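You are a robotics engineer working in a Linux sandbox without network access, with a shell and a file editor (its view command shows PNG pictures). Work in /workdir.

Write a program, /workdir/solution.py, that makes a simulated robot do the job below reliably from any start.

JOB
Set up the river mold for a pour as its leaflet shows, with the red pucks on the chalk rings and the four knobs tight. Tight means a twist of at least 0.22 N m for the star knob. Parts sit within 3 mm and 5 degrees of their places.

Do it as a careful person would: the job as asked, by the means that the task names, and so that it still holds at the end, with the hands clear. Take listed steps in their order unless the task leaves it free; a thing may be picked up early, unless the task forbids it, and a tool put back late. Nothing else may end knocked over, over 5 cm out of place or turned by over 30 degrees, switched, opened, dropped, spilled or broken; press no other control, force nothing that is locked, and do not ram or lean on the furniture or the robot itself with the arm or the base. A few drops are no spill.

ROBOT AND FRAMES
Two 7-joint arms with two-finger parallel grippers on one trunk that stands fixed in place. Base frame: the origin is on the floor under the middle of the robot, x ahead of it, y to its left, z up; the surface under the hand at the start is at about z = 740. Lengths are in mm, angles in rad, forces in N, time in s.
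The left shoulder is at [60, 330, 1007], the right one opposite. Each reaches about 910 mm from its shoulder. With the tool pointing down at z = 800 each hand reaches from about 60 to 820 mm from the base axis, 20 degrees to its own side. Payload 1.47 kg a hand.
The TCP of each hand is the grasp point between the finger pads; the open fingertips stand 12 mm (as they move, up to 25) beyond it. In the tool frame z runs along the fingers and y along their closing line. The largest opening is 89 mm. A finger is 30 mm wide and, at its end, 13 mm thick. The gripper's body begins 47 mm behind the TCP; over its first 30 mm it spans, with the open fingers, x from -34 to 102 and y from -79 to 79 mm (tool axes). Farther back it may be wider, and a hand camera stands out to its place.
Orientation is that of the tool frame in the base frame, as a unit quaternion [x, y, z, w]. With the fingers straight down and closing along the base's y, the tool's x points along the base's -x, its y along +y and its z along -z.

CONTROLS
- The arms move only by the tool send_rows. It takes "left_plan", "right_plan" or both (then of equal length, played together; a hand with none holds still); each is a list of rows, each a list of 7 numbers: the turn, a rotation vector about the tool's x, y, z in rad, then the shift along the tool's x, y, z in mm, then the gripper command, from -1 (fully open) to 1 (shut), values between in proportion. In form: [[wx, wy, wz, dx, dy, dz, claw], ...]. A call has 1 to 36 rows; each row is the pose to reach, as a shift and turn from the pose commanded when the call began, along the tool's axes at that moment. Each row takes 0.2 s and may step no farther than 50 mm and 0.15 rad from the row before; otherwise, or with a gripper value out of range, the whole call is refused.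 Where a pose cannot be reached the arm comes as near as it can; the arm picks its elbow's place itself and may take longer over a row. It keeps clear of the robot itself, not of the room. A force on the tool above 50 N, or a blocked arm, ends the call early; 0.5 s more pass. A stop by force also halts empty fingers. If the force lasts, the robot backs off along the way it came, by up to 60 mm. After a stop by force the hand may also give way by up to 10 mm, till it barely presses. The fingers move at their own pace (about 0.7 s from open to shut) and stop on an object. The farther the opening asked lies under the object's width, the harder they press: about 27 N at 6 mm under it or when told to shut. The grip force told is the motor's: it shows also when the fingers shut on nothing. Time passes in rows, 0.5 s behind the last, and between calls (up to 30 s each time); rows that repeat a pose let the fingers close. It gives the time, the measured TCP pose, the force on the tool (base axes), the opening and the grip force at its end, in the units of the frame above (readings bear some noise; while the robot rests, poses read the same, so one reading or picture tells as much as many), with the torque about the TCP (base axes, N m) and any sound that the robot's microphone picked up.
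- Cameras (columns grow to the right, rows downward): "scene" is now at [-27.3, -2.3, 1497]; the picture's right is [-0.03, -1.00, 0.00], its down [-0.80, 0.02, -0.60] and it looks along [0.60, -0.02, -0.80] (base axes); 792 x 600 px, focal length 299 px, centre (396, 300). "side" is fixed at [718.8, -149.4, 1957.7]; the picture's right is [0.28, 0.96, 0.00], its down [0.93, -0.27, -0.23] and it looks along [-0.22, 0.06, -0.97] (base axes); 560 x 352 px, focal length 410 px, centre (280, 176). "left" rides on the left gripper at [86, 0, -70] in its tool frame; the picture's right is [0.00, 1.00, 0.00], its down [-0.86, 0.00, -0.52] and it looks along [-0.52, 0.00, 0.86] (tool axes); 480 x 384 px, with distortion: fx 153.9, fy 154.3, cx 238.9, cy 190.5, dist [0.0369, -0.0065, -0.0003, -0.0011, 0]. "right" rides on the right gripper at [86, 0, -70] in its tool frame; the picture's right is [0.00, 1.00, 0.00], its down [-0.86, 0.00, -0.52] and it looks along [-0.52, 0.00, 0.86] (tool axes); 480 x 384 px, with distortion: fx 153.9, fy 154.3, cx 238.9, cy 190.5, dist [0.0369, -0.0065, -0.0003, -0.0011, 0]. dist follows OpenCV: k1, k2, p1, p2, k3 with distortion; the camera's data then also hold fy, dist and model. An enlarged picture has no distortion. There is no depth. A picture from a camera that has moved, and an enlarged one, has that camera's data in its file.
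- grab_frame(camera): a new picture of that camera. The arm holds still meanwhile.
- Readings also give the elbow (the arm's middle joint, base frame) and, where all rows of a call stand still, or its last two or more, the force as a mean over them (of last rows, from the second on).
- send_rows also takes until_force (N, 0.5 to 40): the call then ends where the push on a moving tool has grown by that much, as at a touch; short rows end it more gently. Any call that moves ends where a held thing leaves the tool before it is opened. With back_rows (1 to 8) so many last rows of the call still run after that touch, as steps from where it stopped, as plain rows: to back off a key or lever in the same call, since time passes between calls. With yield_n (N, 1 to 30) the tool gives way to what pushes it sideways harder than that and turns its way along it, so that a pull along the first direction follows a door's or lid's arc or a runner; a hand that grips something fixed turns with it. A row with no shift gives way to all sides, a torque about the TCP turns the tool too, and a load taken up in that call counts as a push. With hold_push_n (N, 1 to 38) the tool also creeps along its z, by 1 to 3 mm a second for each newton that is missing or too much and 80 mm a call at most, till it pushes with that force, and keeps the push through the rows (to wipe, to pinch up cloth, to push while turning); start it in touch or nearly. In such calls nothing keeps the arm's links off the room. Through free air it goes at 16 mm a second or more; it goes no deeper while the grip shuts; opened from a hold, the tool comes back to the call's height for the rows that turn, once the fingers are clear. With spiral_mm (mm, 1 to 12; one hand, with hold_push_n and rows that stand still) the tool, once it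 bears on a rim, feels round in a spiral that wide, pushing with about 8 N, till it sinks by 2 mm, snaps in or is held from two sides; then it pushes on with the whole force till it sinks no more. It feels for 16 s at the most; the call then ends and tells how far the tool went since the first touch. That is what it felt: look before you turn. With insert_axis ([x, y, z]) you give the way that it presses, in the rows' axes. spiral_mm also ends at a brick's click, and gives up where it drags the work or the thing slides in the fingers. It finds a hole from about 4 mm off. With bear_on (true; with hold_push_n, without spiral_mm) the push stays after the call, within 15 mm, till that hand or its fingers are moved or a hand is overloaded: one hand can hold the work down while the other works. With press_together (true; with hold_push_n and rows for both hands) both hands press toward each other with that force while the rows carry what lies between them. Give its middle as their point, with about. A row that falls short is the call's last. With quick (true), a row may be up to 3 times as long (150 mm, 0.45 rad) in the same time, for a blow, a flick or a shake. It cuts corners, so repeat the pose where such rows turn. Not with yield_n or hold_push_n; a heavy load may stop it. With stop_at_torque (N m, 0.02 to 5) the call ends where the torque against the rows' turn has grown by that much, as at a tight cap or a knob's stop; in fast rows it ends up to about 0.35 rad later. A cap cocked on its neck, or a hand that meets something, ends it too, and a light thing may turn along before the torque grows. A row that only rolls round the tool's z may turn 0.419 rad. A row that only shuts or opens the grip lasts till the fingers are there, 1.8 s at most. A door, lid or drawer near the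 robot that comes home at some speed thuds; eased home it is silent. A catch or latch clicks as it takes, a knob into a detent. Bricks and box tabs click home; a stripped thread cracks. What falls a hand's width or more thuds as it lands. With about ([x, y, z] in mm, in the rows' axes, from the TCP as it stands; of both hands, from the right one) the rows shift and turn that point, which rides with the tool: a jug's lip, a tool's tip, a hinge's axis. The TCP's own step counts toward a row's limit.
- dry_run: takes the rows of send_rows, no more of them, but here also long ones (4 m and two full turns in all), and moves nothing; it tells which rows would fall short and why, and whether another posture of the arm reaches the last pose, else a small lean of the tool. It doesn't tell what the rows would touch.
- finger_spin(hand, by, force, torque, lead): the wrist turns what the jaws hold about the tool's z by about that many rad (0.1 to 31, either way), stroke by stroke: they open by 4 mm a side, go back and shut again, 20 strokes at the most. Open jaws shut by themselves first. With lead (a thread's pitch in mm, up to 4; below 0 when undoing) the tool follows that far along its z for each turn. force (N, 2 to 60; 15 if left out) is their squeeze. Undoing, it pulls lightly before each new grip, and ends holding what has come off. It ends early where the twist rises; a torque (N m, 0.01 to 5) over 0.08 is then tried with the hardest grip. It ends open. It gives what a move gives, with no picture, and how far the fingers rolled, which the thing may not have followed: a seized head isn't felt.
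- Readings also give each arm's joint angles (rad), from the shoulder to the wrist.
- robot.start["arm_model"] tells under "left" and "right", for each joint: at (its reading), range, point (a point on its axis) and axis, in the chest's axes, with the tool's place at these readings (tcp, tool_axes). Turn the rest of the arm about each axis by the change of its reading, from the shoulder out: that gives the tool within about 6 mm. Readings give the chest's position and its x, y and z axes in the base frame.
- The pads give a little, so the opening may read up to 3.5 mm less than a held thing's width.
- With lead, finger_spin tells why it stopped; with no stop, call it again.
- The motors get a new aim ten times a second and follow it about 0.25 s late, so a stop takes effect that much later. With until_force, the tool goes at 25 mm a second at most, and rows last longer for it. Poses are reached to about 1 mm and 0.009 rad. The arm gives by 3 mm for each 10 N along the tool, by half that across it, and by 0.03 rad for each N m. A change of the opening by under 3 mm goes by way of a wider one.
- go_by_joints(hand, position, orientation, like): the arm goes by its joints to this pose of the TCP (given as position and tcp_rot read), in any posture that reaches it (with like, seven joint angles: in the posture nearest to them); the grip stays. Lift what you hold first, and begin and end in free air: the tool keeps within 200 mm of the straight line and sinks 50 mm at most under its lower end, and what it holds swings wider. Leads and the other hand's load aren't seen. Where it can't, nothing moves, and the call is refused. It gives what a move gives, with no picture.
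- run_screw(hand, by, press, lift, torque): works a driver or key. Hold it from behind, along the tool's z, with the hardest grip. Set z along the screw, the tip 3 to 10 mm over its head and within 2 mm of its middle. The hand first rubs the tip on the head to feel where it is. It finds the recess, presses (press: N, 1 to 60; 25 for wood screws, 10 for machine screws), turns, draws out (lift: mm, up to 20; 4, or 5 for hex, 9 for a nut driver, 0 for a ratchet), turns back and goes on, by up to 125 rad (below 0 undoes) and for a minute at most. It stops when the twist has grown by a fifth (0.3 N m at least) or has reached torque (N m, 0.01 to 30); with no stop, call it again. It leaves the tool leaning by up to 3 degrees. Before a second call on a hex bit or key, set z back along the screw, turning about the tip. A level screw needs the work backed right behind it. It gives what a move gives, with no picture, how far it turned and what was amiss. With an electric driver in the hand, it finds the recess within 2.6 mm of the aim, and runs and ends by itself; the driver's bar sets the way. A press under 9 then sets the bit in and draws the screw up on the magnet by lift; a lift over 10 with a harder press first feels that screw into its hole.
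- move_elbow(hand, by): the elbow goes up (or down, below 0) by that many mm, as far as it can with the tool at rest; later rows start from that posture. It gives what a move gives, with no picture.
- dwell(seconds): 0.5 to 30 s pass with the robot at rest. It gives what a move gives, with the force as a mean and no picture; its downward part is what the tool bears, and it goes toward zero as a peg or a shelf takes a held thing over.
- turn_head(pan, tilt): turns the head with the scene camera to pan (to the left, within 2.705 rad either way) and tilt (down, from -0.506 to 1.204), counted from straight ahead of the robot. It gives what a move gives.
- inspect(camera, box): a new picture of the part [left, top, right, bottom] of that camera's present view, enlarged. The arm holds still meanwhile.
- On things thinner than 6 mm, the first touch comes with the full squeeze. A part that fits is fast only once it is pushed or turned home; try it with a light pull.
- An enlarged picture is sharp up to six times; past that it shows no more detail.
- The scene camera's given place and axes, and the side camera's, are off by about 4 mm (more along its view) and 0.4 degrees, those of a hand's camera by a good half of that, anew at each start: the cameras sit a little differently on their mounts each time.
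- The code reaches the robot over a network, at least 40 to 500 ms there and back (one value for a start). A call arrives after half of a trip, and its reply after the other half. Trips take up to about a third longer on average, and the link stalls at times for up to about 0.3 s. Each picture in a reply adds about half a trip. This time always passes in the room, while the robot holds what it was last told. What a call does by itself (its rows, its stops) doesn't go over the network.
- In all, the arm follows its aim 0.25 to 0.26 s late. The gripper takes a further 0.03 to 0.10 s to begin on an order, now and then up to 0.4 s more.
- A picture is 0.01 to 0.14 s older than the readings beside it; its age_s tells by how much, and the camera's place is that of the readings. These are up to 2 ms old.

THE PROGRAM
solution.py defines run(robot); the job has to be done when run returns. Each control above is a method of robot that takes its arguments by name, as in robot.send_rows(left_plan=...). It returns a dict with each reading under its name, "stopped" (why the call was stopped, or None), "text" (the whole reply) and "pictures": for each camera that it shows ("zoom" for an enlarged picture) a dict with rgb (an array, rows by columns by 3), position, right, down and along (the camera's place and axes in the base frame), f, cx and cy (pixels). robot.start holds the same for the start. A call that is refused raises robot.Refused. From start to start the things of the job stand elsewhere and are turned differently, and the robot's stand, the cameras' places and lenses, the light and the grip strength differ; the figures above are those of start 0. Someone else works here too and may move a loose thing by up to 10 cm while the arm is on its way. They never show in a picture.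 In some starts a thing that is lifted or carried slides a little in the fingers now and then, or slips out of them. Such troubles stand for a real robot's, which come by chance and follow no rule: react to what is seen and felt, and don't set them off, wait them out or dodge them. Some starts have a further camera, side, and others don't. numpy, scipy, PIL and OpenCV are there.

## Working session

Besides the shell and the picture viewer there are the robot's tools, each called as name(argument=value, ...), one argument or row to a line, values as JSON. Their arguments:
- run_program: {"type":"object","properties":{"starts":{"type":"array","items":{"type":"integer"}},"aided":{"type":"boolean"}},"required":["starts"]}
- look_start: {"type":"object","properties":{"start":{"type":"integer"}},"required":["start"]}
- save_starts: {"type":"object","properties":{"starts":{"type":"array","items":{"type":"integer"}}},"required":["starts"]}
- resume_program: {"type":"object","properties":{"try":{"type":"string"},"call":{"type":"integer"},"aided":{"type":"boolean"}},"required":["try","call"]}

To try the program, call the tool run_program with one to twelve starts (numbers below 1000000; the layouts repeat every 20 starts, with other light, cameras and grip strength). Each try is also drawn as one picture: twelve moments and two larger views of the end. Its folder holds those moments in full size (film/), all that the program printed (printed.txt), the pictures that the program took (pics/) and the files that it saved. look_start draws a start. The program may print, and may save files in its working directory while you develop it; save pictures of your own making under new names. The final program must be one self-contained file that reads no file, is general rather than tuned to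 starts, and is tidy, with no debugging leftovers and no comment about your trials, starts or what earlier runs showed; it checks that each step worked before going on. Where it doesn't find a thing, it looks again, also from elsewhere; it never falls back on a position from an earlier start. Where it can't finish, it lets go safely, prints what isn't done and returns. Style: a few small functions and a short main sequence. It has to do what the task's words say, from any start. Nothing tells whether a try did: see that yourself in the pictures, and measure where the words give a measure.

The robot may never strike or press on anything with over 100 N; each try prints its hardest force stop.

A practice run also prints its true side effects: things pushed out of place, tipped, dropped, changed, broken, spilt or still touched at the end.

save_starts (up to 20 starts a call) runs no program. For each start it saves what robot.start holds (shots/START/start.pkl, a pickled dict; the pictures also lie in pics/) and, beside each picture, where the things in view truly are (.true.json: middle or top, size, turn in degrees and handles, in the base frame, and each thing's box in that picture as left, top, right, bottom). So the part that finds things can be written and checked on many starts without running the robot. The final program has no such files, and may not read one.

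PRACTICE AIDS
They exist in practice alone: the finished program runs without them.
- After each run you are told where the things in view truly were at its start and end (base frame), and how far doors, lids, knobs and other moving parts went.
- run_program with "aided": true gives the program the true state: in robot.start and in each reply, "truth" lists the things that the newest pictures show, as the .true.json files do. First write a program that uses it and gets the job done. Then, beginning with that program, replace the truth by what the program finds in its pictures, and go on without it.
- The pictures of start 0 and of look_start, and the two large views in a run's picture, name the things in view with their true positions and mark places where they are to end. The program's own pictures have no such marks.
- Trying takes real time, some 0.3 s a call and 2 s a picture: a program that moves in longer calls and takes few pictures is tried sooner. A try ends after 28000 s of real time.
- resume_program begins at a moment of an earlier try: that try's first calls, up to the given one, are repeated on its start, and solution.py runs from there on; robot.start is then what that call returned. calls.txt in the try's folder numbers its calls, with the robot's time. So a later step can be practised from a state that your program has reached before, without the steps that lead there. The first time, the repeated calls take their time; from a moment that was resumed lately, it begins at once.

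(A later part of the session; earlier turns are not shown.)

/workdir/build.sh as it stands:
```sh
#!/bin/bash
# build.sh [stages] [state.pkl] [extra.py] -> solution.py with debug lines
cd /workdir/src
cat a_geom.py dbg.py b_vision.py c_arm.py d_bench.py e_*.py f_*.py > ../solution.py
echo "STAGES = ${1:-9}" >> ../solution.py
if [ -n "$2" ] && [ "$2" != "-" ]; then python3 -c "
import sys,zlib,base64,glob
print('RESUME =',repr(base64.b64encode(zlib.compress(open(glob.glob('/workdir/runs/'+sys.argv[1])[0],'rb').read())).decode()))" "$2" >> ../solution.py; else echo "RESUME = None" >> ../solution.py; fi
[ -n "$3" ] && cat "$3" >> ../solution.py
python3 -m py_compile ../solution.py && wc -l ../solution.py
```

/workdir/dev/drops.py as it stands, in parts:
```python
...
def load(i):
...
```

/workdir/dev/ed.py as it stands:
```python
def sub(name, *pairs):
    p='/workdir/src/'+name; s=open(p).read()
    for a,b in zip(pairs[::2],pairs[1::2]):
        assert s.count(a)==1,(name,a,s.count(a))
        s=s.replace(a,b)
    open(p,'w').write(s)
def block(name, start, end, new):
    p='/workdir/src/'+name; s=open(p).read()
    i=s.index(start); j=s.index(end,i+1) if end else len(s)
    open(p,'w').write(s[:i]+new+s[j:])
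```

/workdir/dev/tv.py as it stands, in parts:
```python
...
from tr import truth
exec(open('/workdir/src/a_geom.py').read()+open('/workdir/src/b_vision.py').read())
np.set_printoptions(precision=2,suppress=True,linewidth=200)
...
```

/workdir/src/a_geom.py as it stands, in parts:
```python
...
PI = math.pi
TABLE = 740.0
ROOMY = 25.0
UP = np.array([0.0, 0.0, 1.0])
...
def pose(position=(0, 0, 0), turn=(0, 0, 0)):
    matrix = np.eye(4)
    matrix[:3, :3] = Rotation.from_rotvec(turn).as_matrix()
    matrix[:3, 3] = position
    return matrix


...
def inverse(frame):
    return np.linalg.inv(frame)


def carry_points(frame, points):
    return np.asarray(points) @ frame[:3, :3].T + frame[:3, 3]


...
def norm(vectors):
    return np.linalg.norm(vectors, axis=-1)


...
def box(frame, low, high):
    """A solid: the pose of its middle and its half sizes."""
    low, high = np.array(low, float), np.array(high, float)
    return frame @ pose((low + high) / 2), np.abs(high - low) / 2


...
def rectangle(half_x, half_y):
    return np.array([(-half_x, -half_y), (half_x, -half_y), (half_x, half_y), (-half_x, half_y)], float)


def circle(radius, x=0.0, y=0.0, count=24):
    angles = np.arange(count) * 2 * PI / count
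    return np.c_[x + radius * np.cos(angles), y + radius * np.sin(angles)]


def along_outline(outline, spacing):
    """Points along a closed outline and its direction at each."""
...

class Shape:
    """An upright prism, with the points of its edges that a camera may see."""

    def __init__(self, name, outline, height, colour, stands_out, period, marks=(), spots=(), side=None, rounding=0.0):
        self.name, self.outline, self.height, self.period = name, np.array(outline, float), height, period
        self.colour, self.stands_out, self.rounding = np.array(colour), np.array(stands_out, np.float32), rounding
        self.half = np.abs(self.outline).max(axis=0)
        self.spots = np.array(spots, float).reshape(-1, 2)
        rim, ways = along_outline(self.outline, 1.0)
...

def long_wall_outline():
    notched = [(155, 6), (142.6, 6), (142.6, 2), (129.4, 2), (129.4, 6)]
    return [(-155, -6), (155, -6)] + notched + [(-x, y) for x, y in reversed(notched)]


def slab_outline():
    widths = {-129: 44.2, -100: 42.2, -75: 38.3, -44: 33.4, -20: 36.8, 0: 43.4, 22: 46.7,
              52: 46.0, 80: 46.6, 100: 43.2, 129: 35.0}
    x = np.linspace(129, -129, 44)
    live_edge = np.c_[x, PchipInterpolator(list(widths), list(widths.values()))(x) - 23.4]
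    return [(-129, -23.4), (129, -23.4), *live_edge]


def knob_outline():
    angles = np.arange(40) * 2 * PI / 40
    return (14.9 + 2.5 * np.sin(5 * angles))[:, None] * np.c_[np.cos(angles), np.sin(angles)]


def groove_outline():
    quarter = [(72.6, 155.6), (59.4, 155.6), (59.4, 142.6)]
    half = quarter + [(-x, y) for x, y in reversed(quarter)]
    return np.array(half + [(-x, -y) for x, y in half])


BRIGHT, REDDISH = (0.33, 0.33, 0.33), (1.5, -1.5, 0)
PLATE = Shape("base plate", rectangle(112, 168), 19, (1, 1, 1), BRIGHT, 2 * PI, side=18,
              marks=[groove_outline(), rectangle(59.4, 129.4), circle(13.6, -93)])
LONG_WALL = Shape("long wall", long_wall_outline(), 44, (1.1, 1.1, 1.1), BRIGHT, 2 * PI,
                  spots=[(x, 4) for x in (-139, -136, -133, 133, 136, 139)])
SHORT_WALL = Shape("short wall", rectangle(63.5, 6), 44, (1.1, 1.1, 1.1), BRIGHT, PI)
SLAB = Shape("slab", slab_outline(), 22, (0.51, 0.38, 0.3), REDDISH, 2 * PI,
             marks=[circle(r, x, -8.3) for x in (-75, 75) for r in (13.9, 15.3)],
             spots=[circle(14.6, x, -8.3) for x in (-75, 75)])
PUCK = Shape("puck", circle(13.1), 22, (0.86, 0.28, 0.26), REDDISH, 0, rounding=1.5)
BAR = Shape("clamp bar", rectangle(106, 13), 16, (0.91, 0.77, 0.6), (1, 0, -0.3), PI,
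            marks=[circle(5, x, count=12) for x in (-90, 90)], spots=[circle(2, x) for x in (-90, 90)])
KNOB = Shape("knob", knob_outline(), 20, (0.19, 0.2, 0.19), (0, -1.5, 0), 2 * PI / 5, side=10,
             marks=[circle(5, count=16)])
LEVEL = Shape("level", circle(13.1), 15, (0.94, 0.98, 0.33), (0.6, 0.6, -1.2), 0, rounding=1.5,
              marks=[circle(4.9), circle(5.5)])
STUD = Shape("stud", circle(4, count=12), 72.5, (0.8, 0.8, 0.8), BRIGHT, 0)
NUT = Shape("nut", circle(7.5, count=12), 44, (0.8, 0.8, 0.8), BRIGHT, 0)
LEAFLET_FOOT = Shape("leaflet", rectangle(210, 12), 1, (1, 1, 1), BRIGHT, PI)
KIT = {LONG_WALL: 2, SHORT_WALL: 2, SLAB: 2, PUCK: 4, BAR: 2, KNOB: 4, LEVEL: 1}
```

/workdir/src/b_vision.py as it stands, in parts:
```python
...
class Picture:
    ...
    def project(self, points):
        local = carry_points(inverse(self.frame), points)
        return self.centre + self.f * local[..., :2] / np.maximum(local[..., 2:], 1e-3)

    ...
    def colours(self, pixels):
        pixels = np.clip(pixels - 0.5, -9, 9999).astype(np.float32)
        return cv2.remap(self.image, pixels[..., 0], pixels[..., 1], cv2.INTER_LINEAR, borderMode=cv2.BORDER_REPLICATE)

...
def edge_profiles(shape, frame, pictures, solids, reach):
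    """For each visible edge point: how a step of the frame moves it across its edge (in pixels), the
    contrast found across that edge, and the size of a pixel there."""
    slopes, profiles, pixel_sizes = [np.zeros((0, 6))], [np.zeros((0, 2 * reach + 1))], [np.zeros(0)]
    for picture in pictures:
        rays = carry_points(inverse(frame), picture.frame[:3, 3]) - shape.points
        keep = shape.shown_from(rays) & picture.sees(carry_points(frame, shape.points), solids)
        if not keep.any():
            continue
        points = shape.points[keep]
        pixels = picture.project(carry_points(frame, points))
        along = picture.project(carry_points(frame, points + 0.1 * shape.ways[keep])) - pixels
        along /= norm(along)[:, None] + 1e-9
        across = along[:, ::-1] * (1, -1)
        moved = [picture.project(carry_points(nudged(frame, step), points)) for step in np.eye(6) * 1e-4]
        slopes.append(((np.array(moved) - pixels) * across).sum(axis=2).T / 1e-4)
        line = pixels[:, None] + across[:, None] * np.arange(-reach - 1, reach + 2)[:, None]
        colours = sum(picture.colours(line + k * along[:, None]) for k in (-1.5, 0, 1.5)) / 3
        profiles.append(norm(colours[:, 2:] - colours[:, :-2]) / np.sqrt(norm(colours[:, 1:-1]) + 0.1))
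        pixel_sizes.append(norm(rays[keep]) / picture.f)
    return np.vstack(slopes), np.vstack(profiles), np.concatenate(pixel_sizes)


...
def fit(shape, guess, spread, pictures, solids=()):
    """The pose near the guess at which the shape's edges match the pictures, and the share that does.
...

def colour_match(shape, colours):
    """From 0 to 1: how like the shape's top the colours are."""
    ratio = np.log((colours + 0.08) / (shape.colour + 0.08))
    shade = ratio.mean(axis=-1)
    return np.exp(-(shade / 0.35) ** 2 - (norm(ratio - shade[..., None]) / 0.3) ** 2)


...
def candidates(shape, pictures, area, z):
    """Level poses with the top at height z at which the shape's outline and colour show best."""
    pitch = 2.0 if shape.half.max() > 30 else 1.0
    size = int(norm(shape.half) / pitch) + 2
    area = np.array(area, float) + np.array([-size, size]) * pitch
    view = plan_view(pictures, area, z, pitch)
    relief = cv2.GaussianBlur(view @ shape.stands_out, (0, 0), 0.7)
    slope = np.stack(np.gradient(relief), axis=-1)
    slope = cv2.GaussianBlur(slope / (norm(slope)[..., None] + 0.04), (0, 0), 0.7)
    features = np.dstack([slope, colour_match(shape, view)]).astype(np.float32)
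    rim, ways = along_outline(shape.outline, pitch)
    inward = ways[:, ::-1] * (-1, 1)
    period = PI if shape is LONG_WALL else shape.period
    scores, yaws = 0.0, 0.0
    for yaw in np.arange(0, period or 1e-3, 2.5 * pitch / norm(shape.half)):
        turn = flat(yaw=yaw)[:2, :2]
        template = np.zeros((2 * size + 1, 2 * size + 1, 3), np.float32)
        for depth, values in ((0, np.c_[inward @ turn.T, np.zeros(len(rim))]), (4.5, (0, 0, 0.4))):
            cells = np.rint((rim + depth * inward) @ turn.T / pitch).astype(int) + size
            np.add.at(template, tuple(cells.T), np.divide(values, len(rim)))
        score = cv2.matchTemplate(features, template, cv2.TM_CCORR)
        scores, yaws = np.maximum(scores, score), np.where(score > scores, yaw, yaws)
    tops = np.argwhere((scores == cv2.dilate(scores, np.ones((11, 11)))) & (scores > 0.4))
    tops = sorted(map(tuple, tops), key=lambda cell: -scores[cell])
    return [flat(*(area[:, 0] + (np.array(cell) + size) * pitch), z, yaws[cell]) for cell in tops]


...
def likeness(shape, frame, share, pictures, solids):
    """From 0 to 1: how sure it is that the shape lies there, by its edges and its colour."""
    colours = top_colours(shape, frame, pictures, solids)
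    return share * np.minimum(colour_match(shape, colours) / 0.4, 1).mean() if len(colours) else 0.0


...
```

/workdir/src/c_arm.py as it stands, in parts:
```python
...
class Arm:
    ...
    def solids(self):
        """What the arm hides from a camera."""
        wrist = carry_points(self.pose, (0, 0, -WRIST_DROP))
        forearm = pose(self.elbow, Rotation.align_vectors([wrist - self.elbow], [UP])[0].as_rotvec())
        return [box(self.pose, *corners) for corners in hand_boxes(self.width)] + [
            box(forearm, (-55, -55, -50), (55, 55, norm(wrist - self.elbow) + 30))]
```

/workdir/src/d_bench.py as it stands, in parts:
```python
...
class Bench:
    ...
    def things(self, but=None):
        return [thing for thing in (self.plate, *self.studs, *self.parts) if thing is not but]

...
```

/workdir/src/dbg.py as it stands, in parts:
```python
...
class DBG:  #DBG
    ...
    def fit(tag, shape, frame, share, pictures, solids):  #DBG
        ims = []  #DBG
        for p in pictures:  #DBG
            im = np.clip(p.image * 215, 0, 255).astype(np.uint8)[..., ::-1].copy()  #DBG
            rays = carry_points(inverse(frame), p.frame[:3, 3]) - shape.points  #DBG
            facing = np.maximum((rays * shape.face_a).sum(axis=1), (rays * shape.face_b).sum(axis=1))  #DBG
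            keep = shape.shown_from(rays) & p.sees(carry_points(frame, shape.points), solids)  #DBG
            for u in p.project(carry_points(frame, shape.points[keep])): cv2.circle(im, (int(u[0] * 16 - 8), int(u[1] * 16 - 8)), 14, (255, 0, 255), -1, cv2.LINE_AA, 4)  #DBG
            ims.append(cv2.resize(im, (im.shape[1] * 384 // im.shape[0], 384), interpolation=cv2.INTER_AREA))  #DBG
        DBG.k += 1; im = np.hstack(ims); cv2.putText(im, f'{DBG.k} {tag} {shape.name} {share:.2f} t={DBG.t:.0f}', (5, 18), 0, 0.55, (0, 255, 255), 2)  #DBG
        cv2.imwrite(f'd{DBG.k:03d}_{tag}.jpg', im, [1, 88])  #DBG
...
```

View /workdir/dev/a.png

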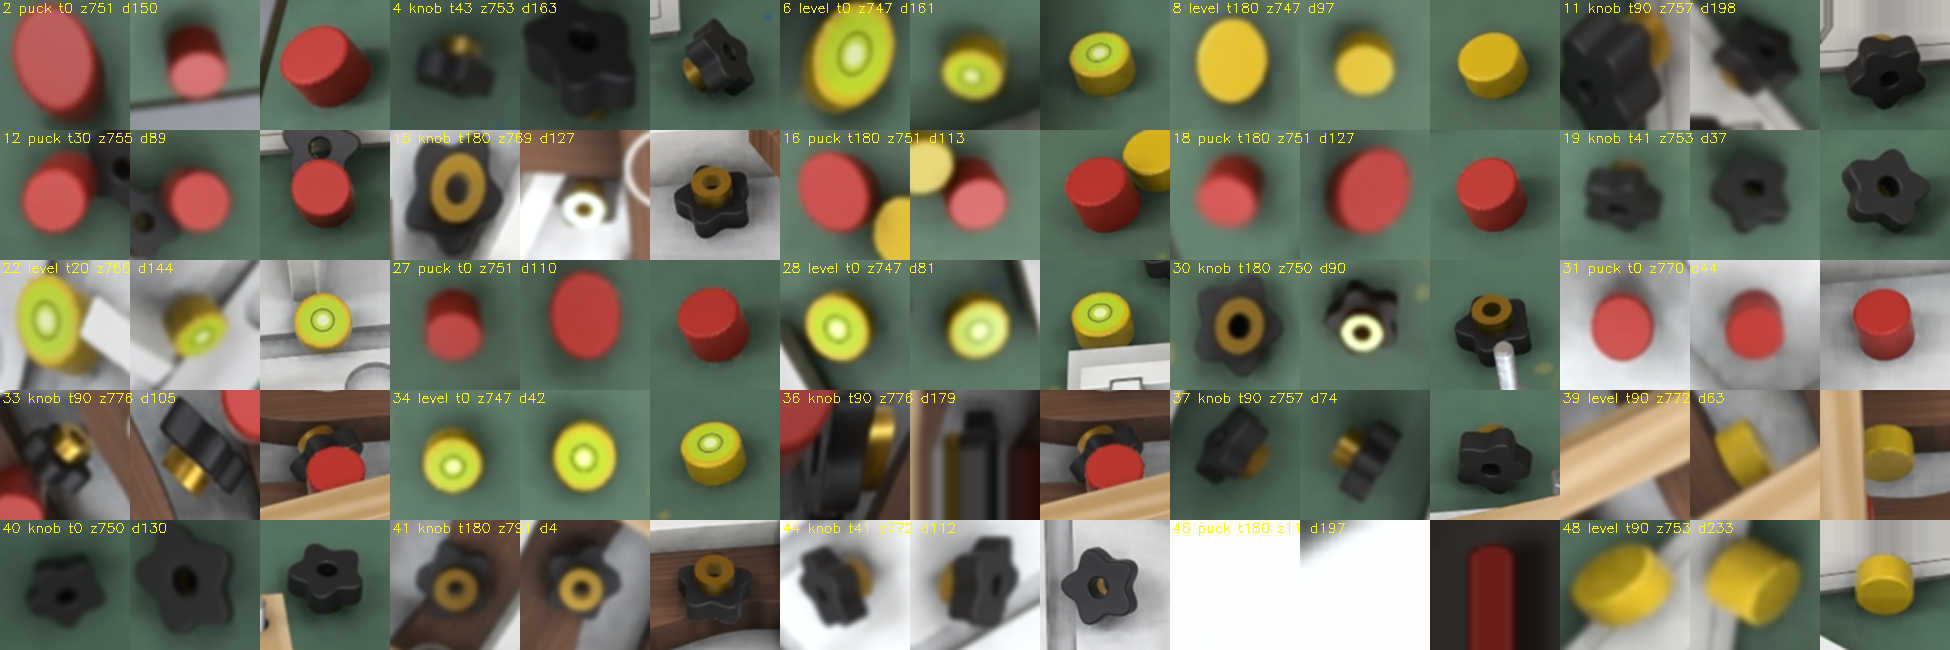

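```bash
cd /workdir; cat > /tmp/e.py <<'EOF'
import sys; sys.path.insert(0,'/workdir/dev')
from ed import *
block('a_geom.py','class Shape:','def long_wall_outline','''def prism_edges(outline, depth, rounding):
    """Points on a prism's edges, each as: place, direction, the normals of its two faces, and whether it
    is rounded, so that it shows only against what lies behind it."""
    edges, size = [], np.abs(outline).max()
    for point, way in zip(*along_outline(outline, np.interp(size, (20, 160), (2, 6)))):
        outward = np.array([way[1], -way[0], 0])
        for z, face in ((0, UP), (-depth, -UP)):
            edges.append((*(*point, z) - 0.3 * rounding * (outward + face), *way, 0, *face, *outward, rounding > 0))
    ways = np.roll(outline, -1, axis=0) - outline
    for corner, before, after in zip(outline, np.roll(ways, 1, axis=0), ways):
        is_round, turn = size < 30, np.linalg.det([before, after]) / norm(before) / norm(after)
        if turn > 0.2 and (is_round or min(norm(before), norm(after)) > 10):
            faces = [np.array([way[1], -way[0], 0]) / norm(way) for way in (before, after)]
            edges += [(*corner, -z, *UP, *faces[0], *faces[1], is_round) for z in np.arange(3, depth - 2, 4)]
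    return edges


def drawn_edges(outline, z=0.0, face=UP):
    spacing = np.interp(np.ptp(outline, axis=0).max(), (40, 320), (2, 6))
    return [(*point, z, *way, 0, *face, *face, False) for point, way in zip(*along_outline(outline, spacing))]


class Shape:
    """A prism, with its colours (the top's first) and the points of its edges that a camera may see."""

    def __init__(self, name, outline, height, colours, stands_out, period, marks=(), spots=(), side=None, rounding=0.0):
        self.name, self.outline, self.height, self.period = name, np.array(outline, float), height, period
        self.colours, self.stands_out = np.reshape(colours, (-1, 3)), np.array(stands_out, np.float32)
        self.half = np.abs(self.outline).max(axis=0)
        self.is_long = self.half[0] > 30
        self.middle = pose((0, 0, -height / 2))
        self.spots = np.array(spots, float).reshape(-1, 2)
        rim, ways = along_outline(self.outline, 1.0)
        self.rim, self.outward = cKDTree(rim), ways[:, ::-1] * (1, -1)
        self.edges = np.array(sum(marks, prism_edges(self.outline, side or height, rounding)), float)
        self.points, self.ways = self.edges[:, :3], self.edges[:, 3:6]

    def shown_from(self, eye, chosen=slice(None)):
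        """Which edge points show to a camera at that place in the shape's frame."""
        edges = self.edges[chosen]
        rays = eye[..., None, :] - edges[:, :3]
        a, b = [np.einsum("...ij,ij->...i", rays, face) / norm(rays) for face in (edges[:, 6:9], edges[:, 9:12])]
        return (np.maximum(a, b) > 0.03) & ~((edges[:, 12] > 0) & (np.minimum(a, b) > 0.1))

    def corners(self, frame, margin=0.0):
        x, y = self.half + margin
        return carry_points(frame, list(itertools.product((-x, x), (-y, y), (margin, -self.height - margin))))

    def solid(self, frame):
        return box(frame, (*-self.half, -self.height), (*self.half, 0))

    def clearance(self, frame, points):
        """How far the points keep from the shape."""
        local = carry_points(inverse(frame @ self.middle), points)
        local = local[(np.abs(local) < np.r_[self.half, self.height / 2] + ROOMY).all(axis=1)]
        beside, nearest = self.rim.query(local[:, :2])
        beside *= np.sign(((local[:, :2] - self.rim.data[nearest]) * self.outward[nearest]).sum(axis=1))
        return np.maximum(beside, np.abs(local[:, 2]) - self.height / 2).min(initial=ROOMY)


''')
block('a_geom.py','BRIGHT, REDDISH =','KIT = ','''BRIGHT, REDDISH = (0.33, 0.33, 0.33), (1.5, -1.5, 0)
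PLATE = Shape("base plate", rectangle(112, 168), 19, (1, 1, 1), BRIGHT, 2 * PI, side=18,
              marks=map(drawn_edges, [groove_outline(), rectangle(59.4, 129.4), circle(13.6, -93)]))
LONG_WALL = Shape("long wall", long_wall_outline(), 44, (1.1, 1.1, 1.1), BRIGHT, 2 * PI,
                  spots=[(x, 4) for x in (-139, -136, -133, 133, 136, 139)])
SHORT_WALL = Shape("short wall", rectangle(63.5, 6), 44, (1.1, 1.1, 1.1), BRIGHT, PI)
SLAB = Shape("slab", slab_outline(), 22, (0.51, 0.38, 0.3), REDDISH, 2 * PI,
             marks=[drawn_edges(circle(r, x, -8.3)) for x in (-75, 75) for r in (13.9, 15.3)],
             spots=[circle(14.6, x, -8.3) for x in (-75, 75)])
PUCK = Shape("puck", circle(13.1), 22, [(0.86, 0.28, 0.26), (0.5, 0.11, 0.1)], REDDISH, 0, rounding=1.5)
BAR = Shape("clamp bar", rectangle(106, 13), 16, (0.91, 0.77, 0.6), (1, 0, -0.3), PI,
            marks=[drawn_edges(circle(5, x, count=12), *face) for x in (-90, 90) for face in ((0, UP), (-16, -UP))],
            spots=[circle(2, x) for x in (-90, 90)])
KNOB = Shape("knob", knob_outline(), 20, [(0.19, 0.2, 0.19), (0.6, 0.42, 0.15)], (0, -1.5, 0), 2 * PI / 5, side=10,
             marks=[drawn_edges(circle(5, count=16)), *[drawn_edges(circle(r), -20, -UP) for r in (4, 8.5)]])
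LEVEL = Shape("level", circle(13.1), 15, [(0.94, 0.98, 0.33), (0.85, 0.72, 0.15)], (0.6, 0.6, -1.2), 0, rounding=1.5,
              marks=[drawn_edges(circle(r)) for r in (4.9, 5.5)])
STUD = Shape("stud", circle(4, count=12), 72.5, (0.8, 0.8, 0.8), BRIGHT, 0)
NUT = Shape("nut", circle(7.5, count=12), 44, (0.8, 0.8, 0.8), BRIGHT, 0)
LEAFLET_FOOT = Shape("leaflet", rectangle(210, 12), 1, (1, 1, 1), BRIGHT, PI)
''')
sub('b_vision.py','''        rays = carry_points(inverse(frame), picture.frame[:3, 3]) - shape.points
        keep = shape.shown_from(rays) & picture''','''        eye = carry_points(inverse(frame), picture.frame[:3, 3])
        keep = shape.shown_from(eye) & picture''','norm(rays[keep]) / picture.f','norm(points - eye) / picture.f',
'''def colour_match(shape, colours):
    """From 0 to 1: how like the shape's top the colours are."""
    ratio = np.log((colours + 0.08) / (shape.colour + 0.08))
    shade = ratio.mean(axis=-1)
    return np.exp(-(shade / 0.35) ** 2''','''def colour_match(colour, colours, shading=0.35):
    """From 0 to 1: how like the colour the colours are."""
    ratio = np.log((colours + 0.08) / (colour + 0.08))
    shade = ratio.mean(axis=-1)
    return np.exp(-(shade / shading) ** 2''','colour_match(shape, view)','colour_match(shape.colours[0], view)','colour_match(shape, colours) / 0.4','colour_match(shape.colours[0], colours) / 0.4')
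sub('dbg.py','''            rays = carry_points(inverse(frame), p.frame[:3, 3]) - shape.points  #DBG
            facing = np.maximum((rays * shape.face_a).sum(axis=1), (rays * shape.face_b).sum(axis=1))  #DBG
            keep = shape.shown_from(rays)''','''            keep = shape.shown_from(carry_points(inverse(frame), p.frame[:3, 3]))''')
open('/workdir/src/b_vision.py','a').write('''

# ---------------------------------------------------------------- finding a part in any pose

def clue_maps(shape, picture, things):
    """The picture's edges that no known thing explains, as complex numbers with twice their angle, and
    where it has the shape's colours."""
    slope = cv2.Sobel(picture.image, -1, 1, 0) + 1j * cv2.Sobel(picture.image, -1, 0, 1)
    tensor = (slope ** 2).sum(axis=2) / 16 / (norm(picture.image) + 0.1)
    strength = np.sqrt(np.abs(tensor))
    ridge = cv2.Canny(*[(2000 * part(np.sqrt(tensor))).astype(np.int16) for part in (np.real, np.imag)], 30, 50, L2gradient=True)
    for thing in things:
        edges = thing.shape.edges[thing.shape.shown_from(carry_points(inverse(thing.frame), picture.frame[:3, 3]))]
        ends = [picture.project(carry_points(thing.frame, edges[:, :3] + s * edges[:, 3:6])) for s in (-3, 3)]
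        cv2.polylines(ridge, np.stack(ends, axis=1).clip(-9999, 9999).astype(np.int32), False, 0, 4)
    tint = np.max([colour_match(colour, picture.image, 0.6) for colour in shape.colours], axis=0)
    edges = (ridge > 0) * tensor / (strength + 1e-6) / (strength + 0.04)
    return np.dstack([edges.real, edges.imag, np.minimum(tint / 0.5, 1)]).astype(np.float32)


def pose_scores(shape, middles, turns, pictures, maps, chosen):
    """How well the shape matches the clue maps, for many poses of its middle at once."""
    points, scores = shape.points[chosen] - shape.middle[:3, 3], 0.0
    for picture, clues in zip(pictures, maps):
        axes = (turns.as_matrix().transpose(0, 2, 1) @ picture.frame[:3, :3]).astype(np.float32)
        origins = carry_points(inverse(picture.frame), middles).astype(np.float32)[:, None]
        shown = shape.shown_from(shape.middle[:3, 3] - (axes * origins).sum(axis=2), chosen)
        local, ways = np.float32([points, 0.7 * points[::-1]]).reshape(-1, 3) @ axes + origins, np.float32(shape.ways[chosen]) @ axes
        rays = local[..., :2] / np.maximum(local[..., 2:], 1)
        found = cv2.remap(clues, np.float32(picture.f * rays + picture.centre - 0.5), None, cv2.INTER_LINEAR)
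        count = len(chosen)
        x, y = np.moveaxis(ways[..., :2] - rays[:, :count] * ways[..., 2:], -1, 0)
        agreement = (found[:, :count, 0] * (y * y - x * x) - found[:, :count, 1] * 2 * x * y) / (x * x + y * y + 1e-6)
        scores += (agreement.clip(-0.1, 0.8) * shown).sum(axis=1) / (shown.sum(axis=1) + 1) + 0.6 * found[:, count:, 2].mean(axis=1)
    return scores / len(pictures)


def random_rests(shape, site, radius, count, random):
    """Middles and turns in which the shape may have come to rest near the site."""
    rolls = np.where(random.random(count) < 0.7, random.integers(4, size=count), 4 * random.random(count)) * PI / 2
    pitches = random.normal(size=count) * random.choice([0.02, 15 / shape.half[0] if shape.is_long else 0.1], count)
    turns = Rotation.from_euler("xyz", np.c_[rolls, pitches, random.uniform(0, 2 * PI, count)])
    lowest = np.abs(turns.as_matrix()[:, 2]) @ np.r_[shape.half, shape.height / 2]
    heights = TABLE + lowest + random.choice([0, 0, PLATE.height, 40, 57], count) * random.uniform(0.6, 1.2, count)
    return np.c_[site[:2] + random.uniform(-radius, radius, (count, 2)), heights], turns


def hunt(shape, pictures, things, site, radius):
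    """Poses near the site, best first, in which the shape matches the pictures however it lies. Many
    random poses are scored on blurred clues; the best of each neighbourhood are varied as the blur shrinks."""
    random = np.random.default_rng(0)
    clues = [clue_maps(shape, picture, things) for picture in pictures]
    middles, turns = random_rests(shape, site, radius, 150000, random)
    levers = np.maximum(np.r_[shape.height / 2, shape.half[0], shape.half[0]], shape.half[1])
    for blur in (6, 5, 4, 3, 3, 2, 2, 1.5, 1, 1):
        maps = []
        for picture, clue in zip(pictures, clues):
            sigma = max(blur * picture.f / norm(picture.frame[:3, 3] - (*site[:2], TABLE)), 0.8)
            maps.append(cv2.GaussianBlur(clue, (0, 0), sigma) * np.float32([2.5 * sigma, 2.5 * sigma, 1]))
        chosen = random.choice(len(shape.points), 64 if blur > 3 else 128)
        scores = np.concatenate([pose_scores(shape, middles[i:i + 5000], turns[i:i + 5000], pictures, maps, chosen)
                                 for i in range(0, len(middles), 5000)])
        order = np.argsort(-scores)[:5000]
        axes = turns[order].as_matrix()
        cells = np.rint(np.c_[middles[order] / max(15, shape.half[0] / 3), axes[:, :, 2], axes[:, :, 1] * shape.is_long])
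        best = order[np.sort(np.unique(cells, axis=0, return_index=True)[1])][:int(50 * blur)]
        frames = [pose(middles[i], turns[i].as_rotvec()) @ inverse(shape.middle) for i in best[:8]]
        DBG.scores = scores[best[:8]]  #DBG
        parents = np.repeat(best, 12000 // len(best))
        steps = random.normal(size=(len(parents), 6)) * blur * random.random((len(parents), 1))
        steps[::12000 // len(best)] = 0
        middles = middles[parents] + turns[parents].apply(steps[:, :3] * (1 + 3 * shape.is_long, 1, 1))
        turns = turns[parents] * Rotation.from_rotvec(1.5 * steps[:, 3:] / levers)
    return frames
''')
EOF
python3 /tmp/e.py; ./build.sh; cat > dev/h.py <<'EOF'
import sys; sys.path.insert(0,'/workdir/dev')
from drops import *
import os
os.makedirs('/tmp/h',exist_ok=True); os.chdir('/tmp/h')
for i in map(int,sys.argv[1:]):
    b,shape,site,pics,tr=load(i); t0=time.time()
    fr=hunt(shape,pics,b.things(),site,230); t1=time.time()
    sol=b.solids(); res=[]
    for f,sc in zip(fr,DBG.scores):
        sp=(2,2,2,*(1.5/np.maximum(np.r_[shape.height/2,shape.half[0],shape.half[0]],shape.half[1])))
        g,q=fit(shape,f,sp,pics,sol); res.append((q+sc,q,sc,g))
    res.sort(key=lambda e:-e[0]); _,q,sc,g=res[0]
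    m=(g@shape.middle)[:3,3]; tilt=np.degrees(math.acos(np.clip(g[2,2],-1,1)))
    t=min(tr,key=lambda t:norm(np.array(t['centre'])-m)) if tr else dict(centre=[0,0,0],tilt=0)
    e=norm(np.array(t['centre'])-m); dt=abs(tilt-t['tilt'])
    if shape in (LONG_WALL,SHORT_WALL,BAR,PUCK): dt=min(dt,abs(180-tilt-t['tilt']))
    print(i,shape.name,'OK ' if e<5 and dt<12 else 'BAD',f"share {q:.2f} sc {sc:.2f} err {e:.0f} tilt {tilt:.0f}/{t['tilt']} z{t['centre'][2]:.0f} d{norm(np.array(t['centre'][:2])-site[:2]):.0f} {t1-t0:.0f}s",flush=True)
    DBG.k=i-1; DBG.fit('h',shape,g,q,pics,sol)
EOF
export OMP_NUM_THREADS=1 OPENBLAS_NUM_THREADS=1; (python3 dev/h.py $(seq 0 2 48) & python3 dev/h.py $(seq 1 2 48); wait) | sort -k2,2 -k1,1n
```

```text
1300 ../solution.py
1 clamp bar OK  share 0.75 sc 1.03 err 1 tilt 89/90 z753 d47 14s
9 clamp bar OK  share 0.78 sc 1.11 err 1 tilt 180/0 z827 d53 15s
14 clamp bar OK  share 0.68 sc 1.31 err 1 tilt 94/90 z753 d110 14s
23 clamp bar OK  share 0.83 sc 1.36 err 1 tilt 0/0 z748 d55 15s
25 clamp bar OK  share 0.82 sc 1.18 err 1 tilt 177/3 z769 d81 14s
29 clamp bar OK  share 0.61 sc 1.01 err 3 tilt 3/3 z769 d27 14s
32 clamp bar OK  share 0.84 sc 1.06 err 1 tilt 22/161 z801 d77 15s
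35 clamp bar OK  share 0.67 sc 1.00 err 1 tilt 178/2 z808 d52 14s
47 clamp bar OK  share 0.87 sc 1.26 err 1 tilt 162/17 z779 d51 14s
4 knob OK  share 0.66 sc 0.97 err 2 tilt 41/43 z753 d163 16s
11 knob BAD share 0.47 sc 0.95 err 5 tilt 61/90 z757 d198 14s
15 knob OK  share 0.64 sc 0.87 err 1 tilt 179/180 z769 d127 15s
19 knob OK  share 0.68 sc 1.10 err 2 tilt 40/41 z753 d37 15s
26 knob BAD share 0.62 sc 1.07 err 966 tilt 3/0 z0 d620 14s
30 knob BAD share 0.70 sc 1.18 err 117 tilt 2/180 z750 d90 19s
33 knob BAD share 0.53 sc 0.77 err 227 tilt 104/90 z776 d105 14s
36 knob BAD share 0.27 sc 0.84 err 120 tilt 93/90 z776 d179 15s
37 knob OK  share 0.61 sc 1.10 err 1 tilt 89/90 z757 d74 14s
38 knob BAD share 0.56 sc 0.83 err 915 tilt 99/0 z0 d472 14s
40 knob OK  share 0.59 sc 1.13 err 1 tilt 4/0 z750 d130 13s
41 knob OK  share 0.66 sc 1.08 err 2 tilt 2/0 z750 d177 14s
44 knob OK  share 0.67 sc 1.05 err 0 tilt 41/41 z772 d112 14s
6 level BAD share 0.75 sc 1.14 err 2 tilt 175/0 z747 d161 14s
8 level OK  share 0.89 sc 1.30 err 1 tilt 177/180 z747 d97 14s
22 level BAD share 0.52 sc 0.99 err 6 tilt 122/20 z766 d144 14s
28 level BAD share 0.74 sc 1.10 err 3 tilt 169/0 z747 d81 14s
34 level BAD share 0.68 sc 1.19 err 2 tilt 177/0 z747 d42 13s
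39 level BAD share 0.98 sc 0.63 err 7 tilt 89/90 z772 d63 14s
48 level OK  share 0.88 sc 1.29 err 0 tilt 88/90 z753 d233 13s
0 long wall OK  share 0.57 sc 1.14 err 1 tilt 1/0 z781 d30 13s
20 long wall BAD share 0.44 sc 1.00 err 274 tilt 87/14 z807 d97 15s
43 long wall BAD share 0.69 sc 1.03 err 8 tilt 91/86 z763 d121 14s
2 puck OK  share 0.89 sc 1.12 err 1 tilt 179/0 z751 d150 13s
12 puck OK  share 0.56 sc 1.19 err 2 tilt 26/30 z755 d89 14s
16 puck OK  share 0.89 sc 1.27 err 1 tilt 26/30 z755 d154 17s
18 puck OK  share 0.69 sc 1.23 err 1 tilt 179/180 z751 d127 15s
27 puck OK  share 0.66 sc 1.27 err 1 tilt 177/0 z751 d110 13s
31 puck OK  share 0.82 sc 1.29 err 1 tilt 1/0 z751 d206 13s
46 puck BAD share 0.72 sc 0.58 err 746 tilt 16/180 z11 d197 13s
3 short wall BAD share 0.63 sc 1.11 err 92 tilt 1/101 z789 d37 13s
10 short wall OK  share 0.77 sc 1.07 err 1 tilt 88/90 z765 d39 14s
17 short wall OK  share 0.59 sc 1.14 err 3 tilt 1/0 z781 d41 15s
42 short wall OK  share 0.76 sc 1.27 err 1 tilt 89/90 z746 d134 14s
5 slab BAD share 0.50 sc 1.04 err 17 tilt 100/180 z770 d20 14s
7 slab BAD share 0.36 sc 0.99 err 29 tilt 100/0 z808 d27 15s
13 slab BAD share 0.31 sc 0.95 err 43 tilt 78/5 z826 d49 14s
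21 slab BAD share 0.61 sc 1.01 err 8 tilt 123/180 z773 d168 15s
24 slab OK  share 0.86 sc 1.21 err 1 tilt 89/90 z764 d112 14s
45 slab BAD share 0.44 sc 1.03 err 28 tilt 77/1 z772 d57 15s
```

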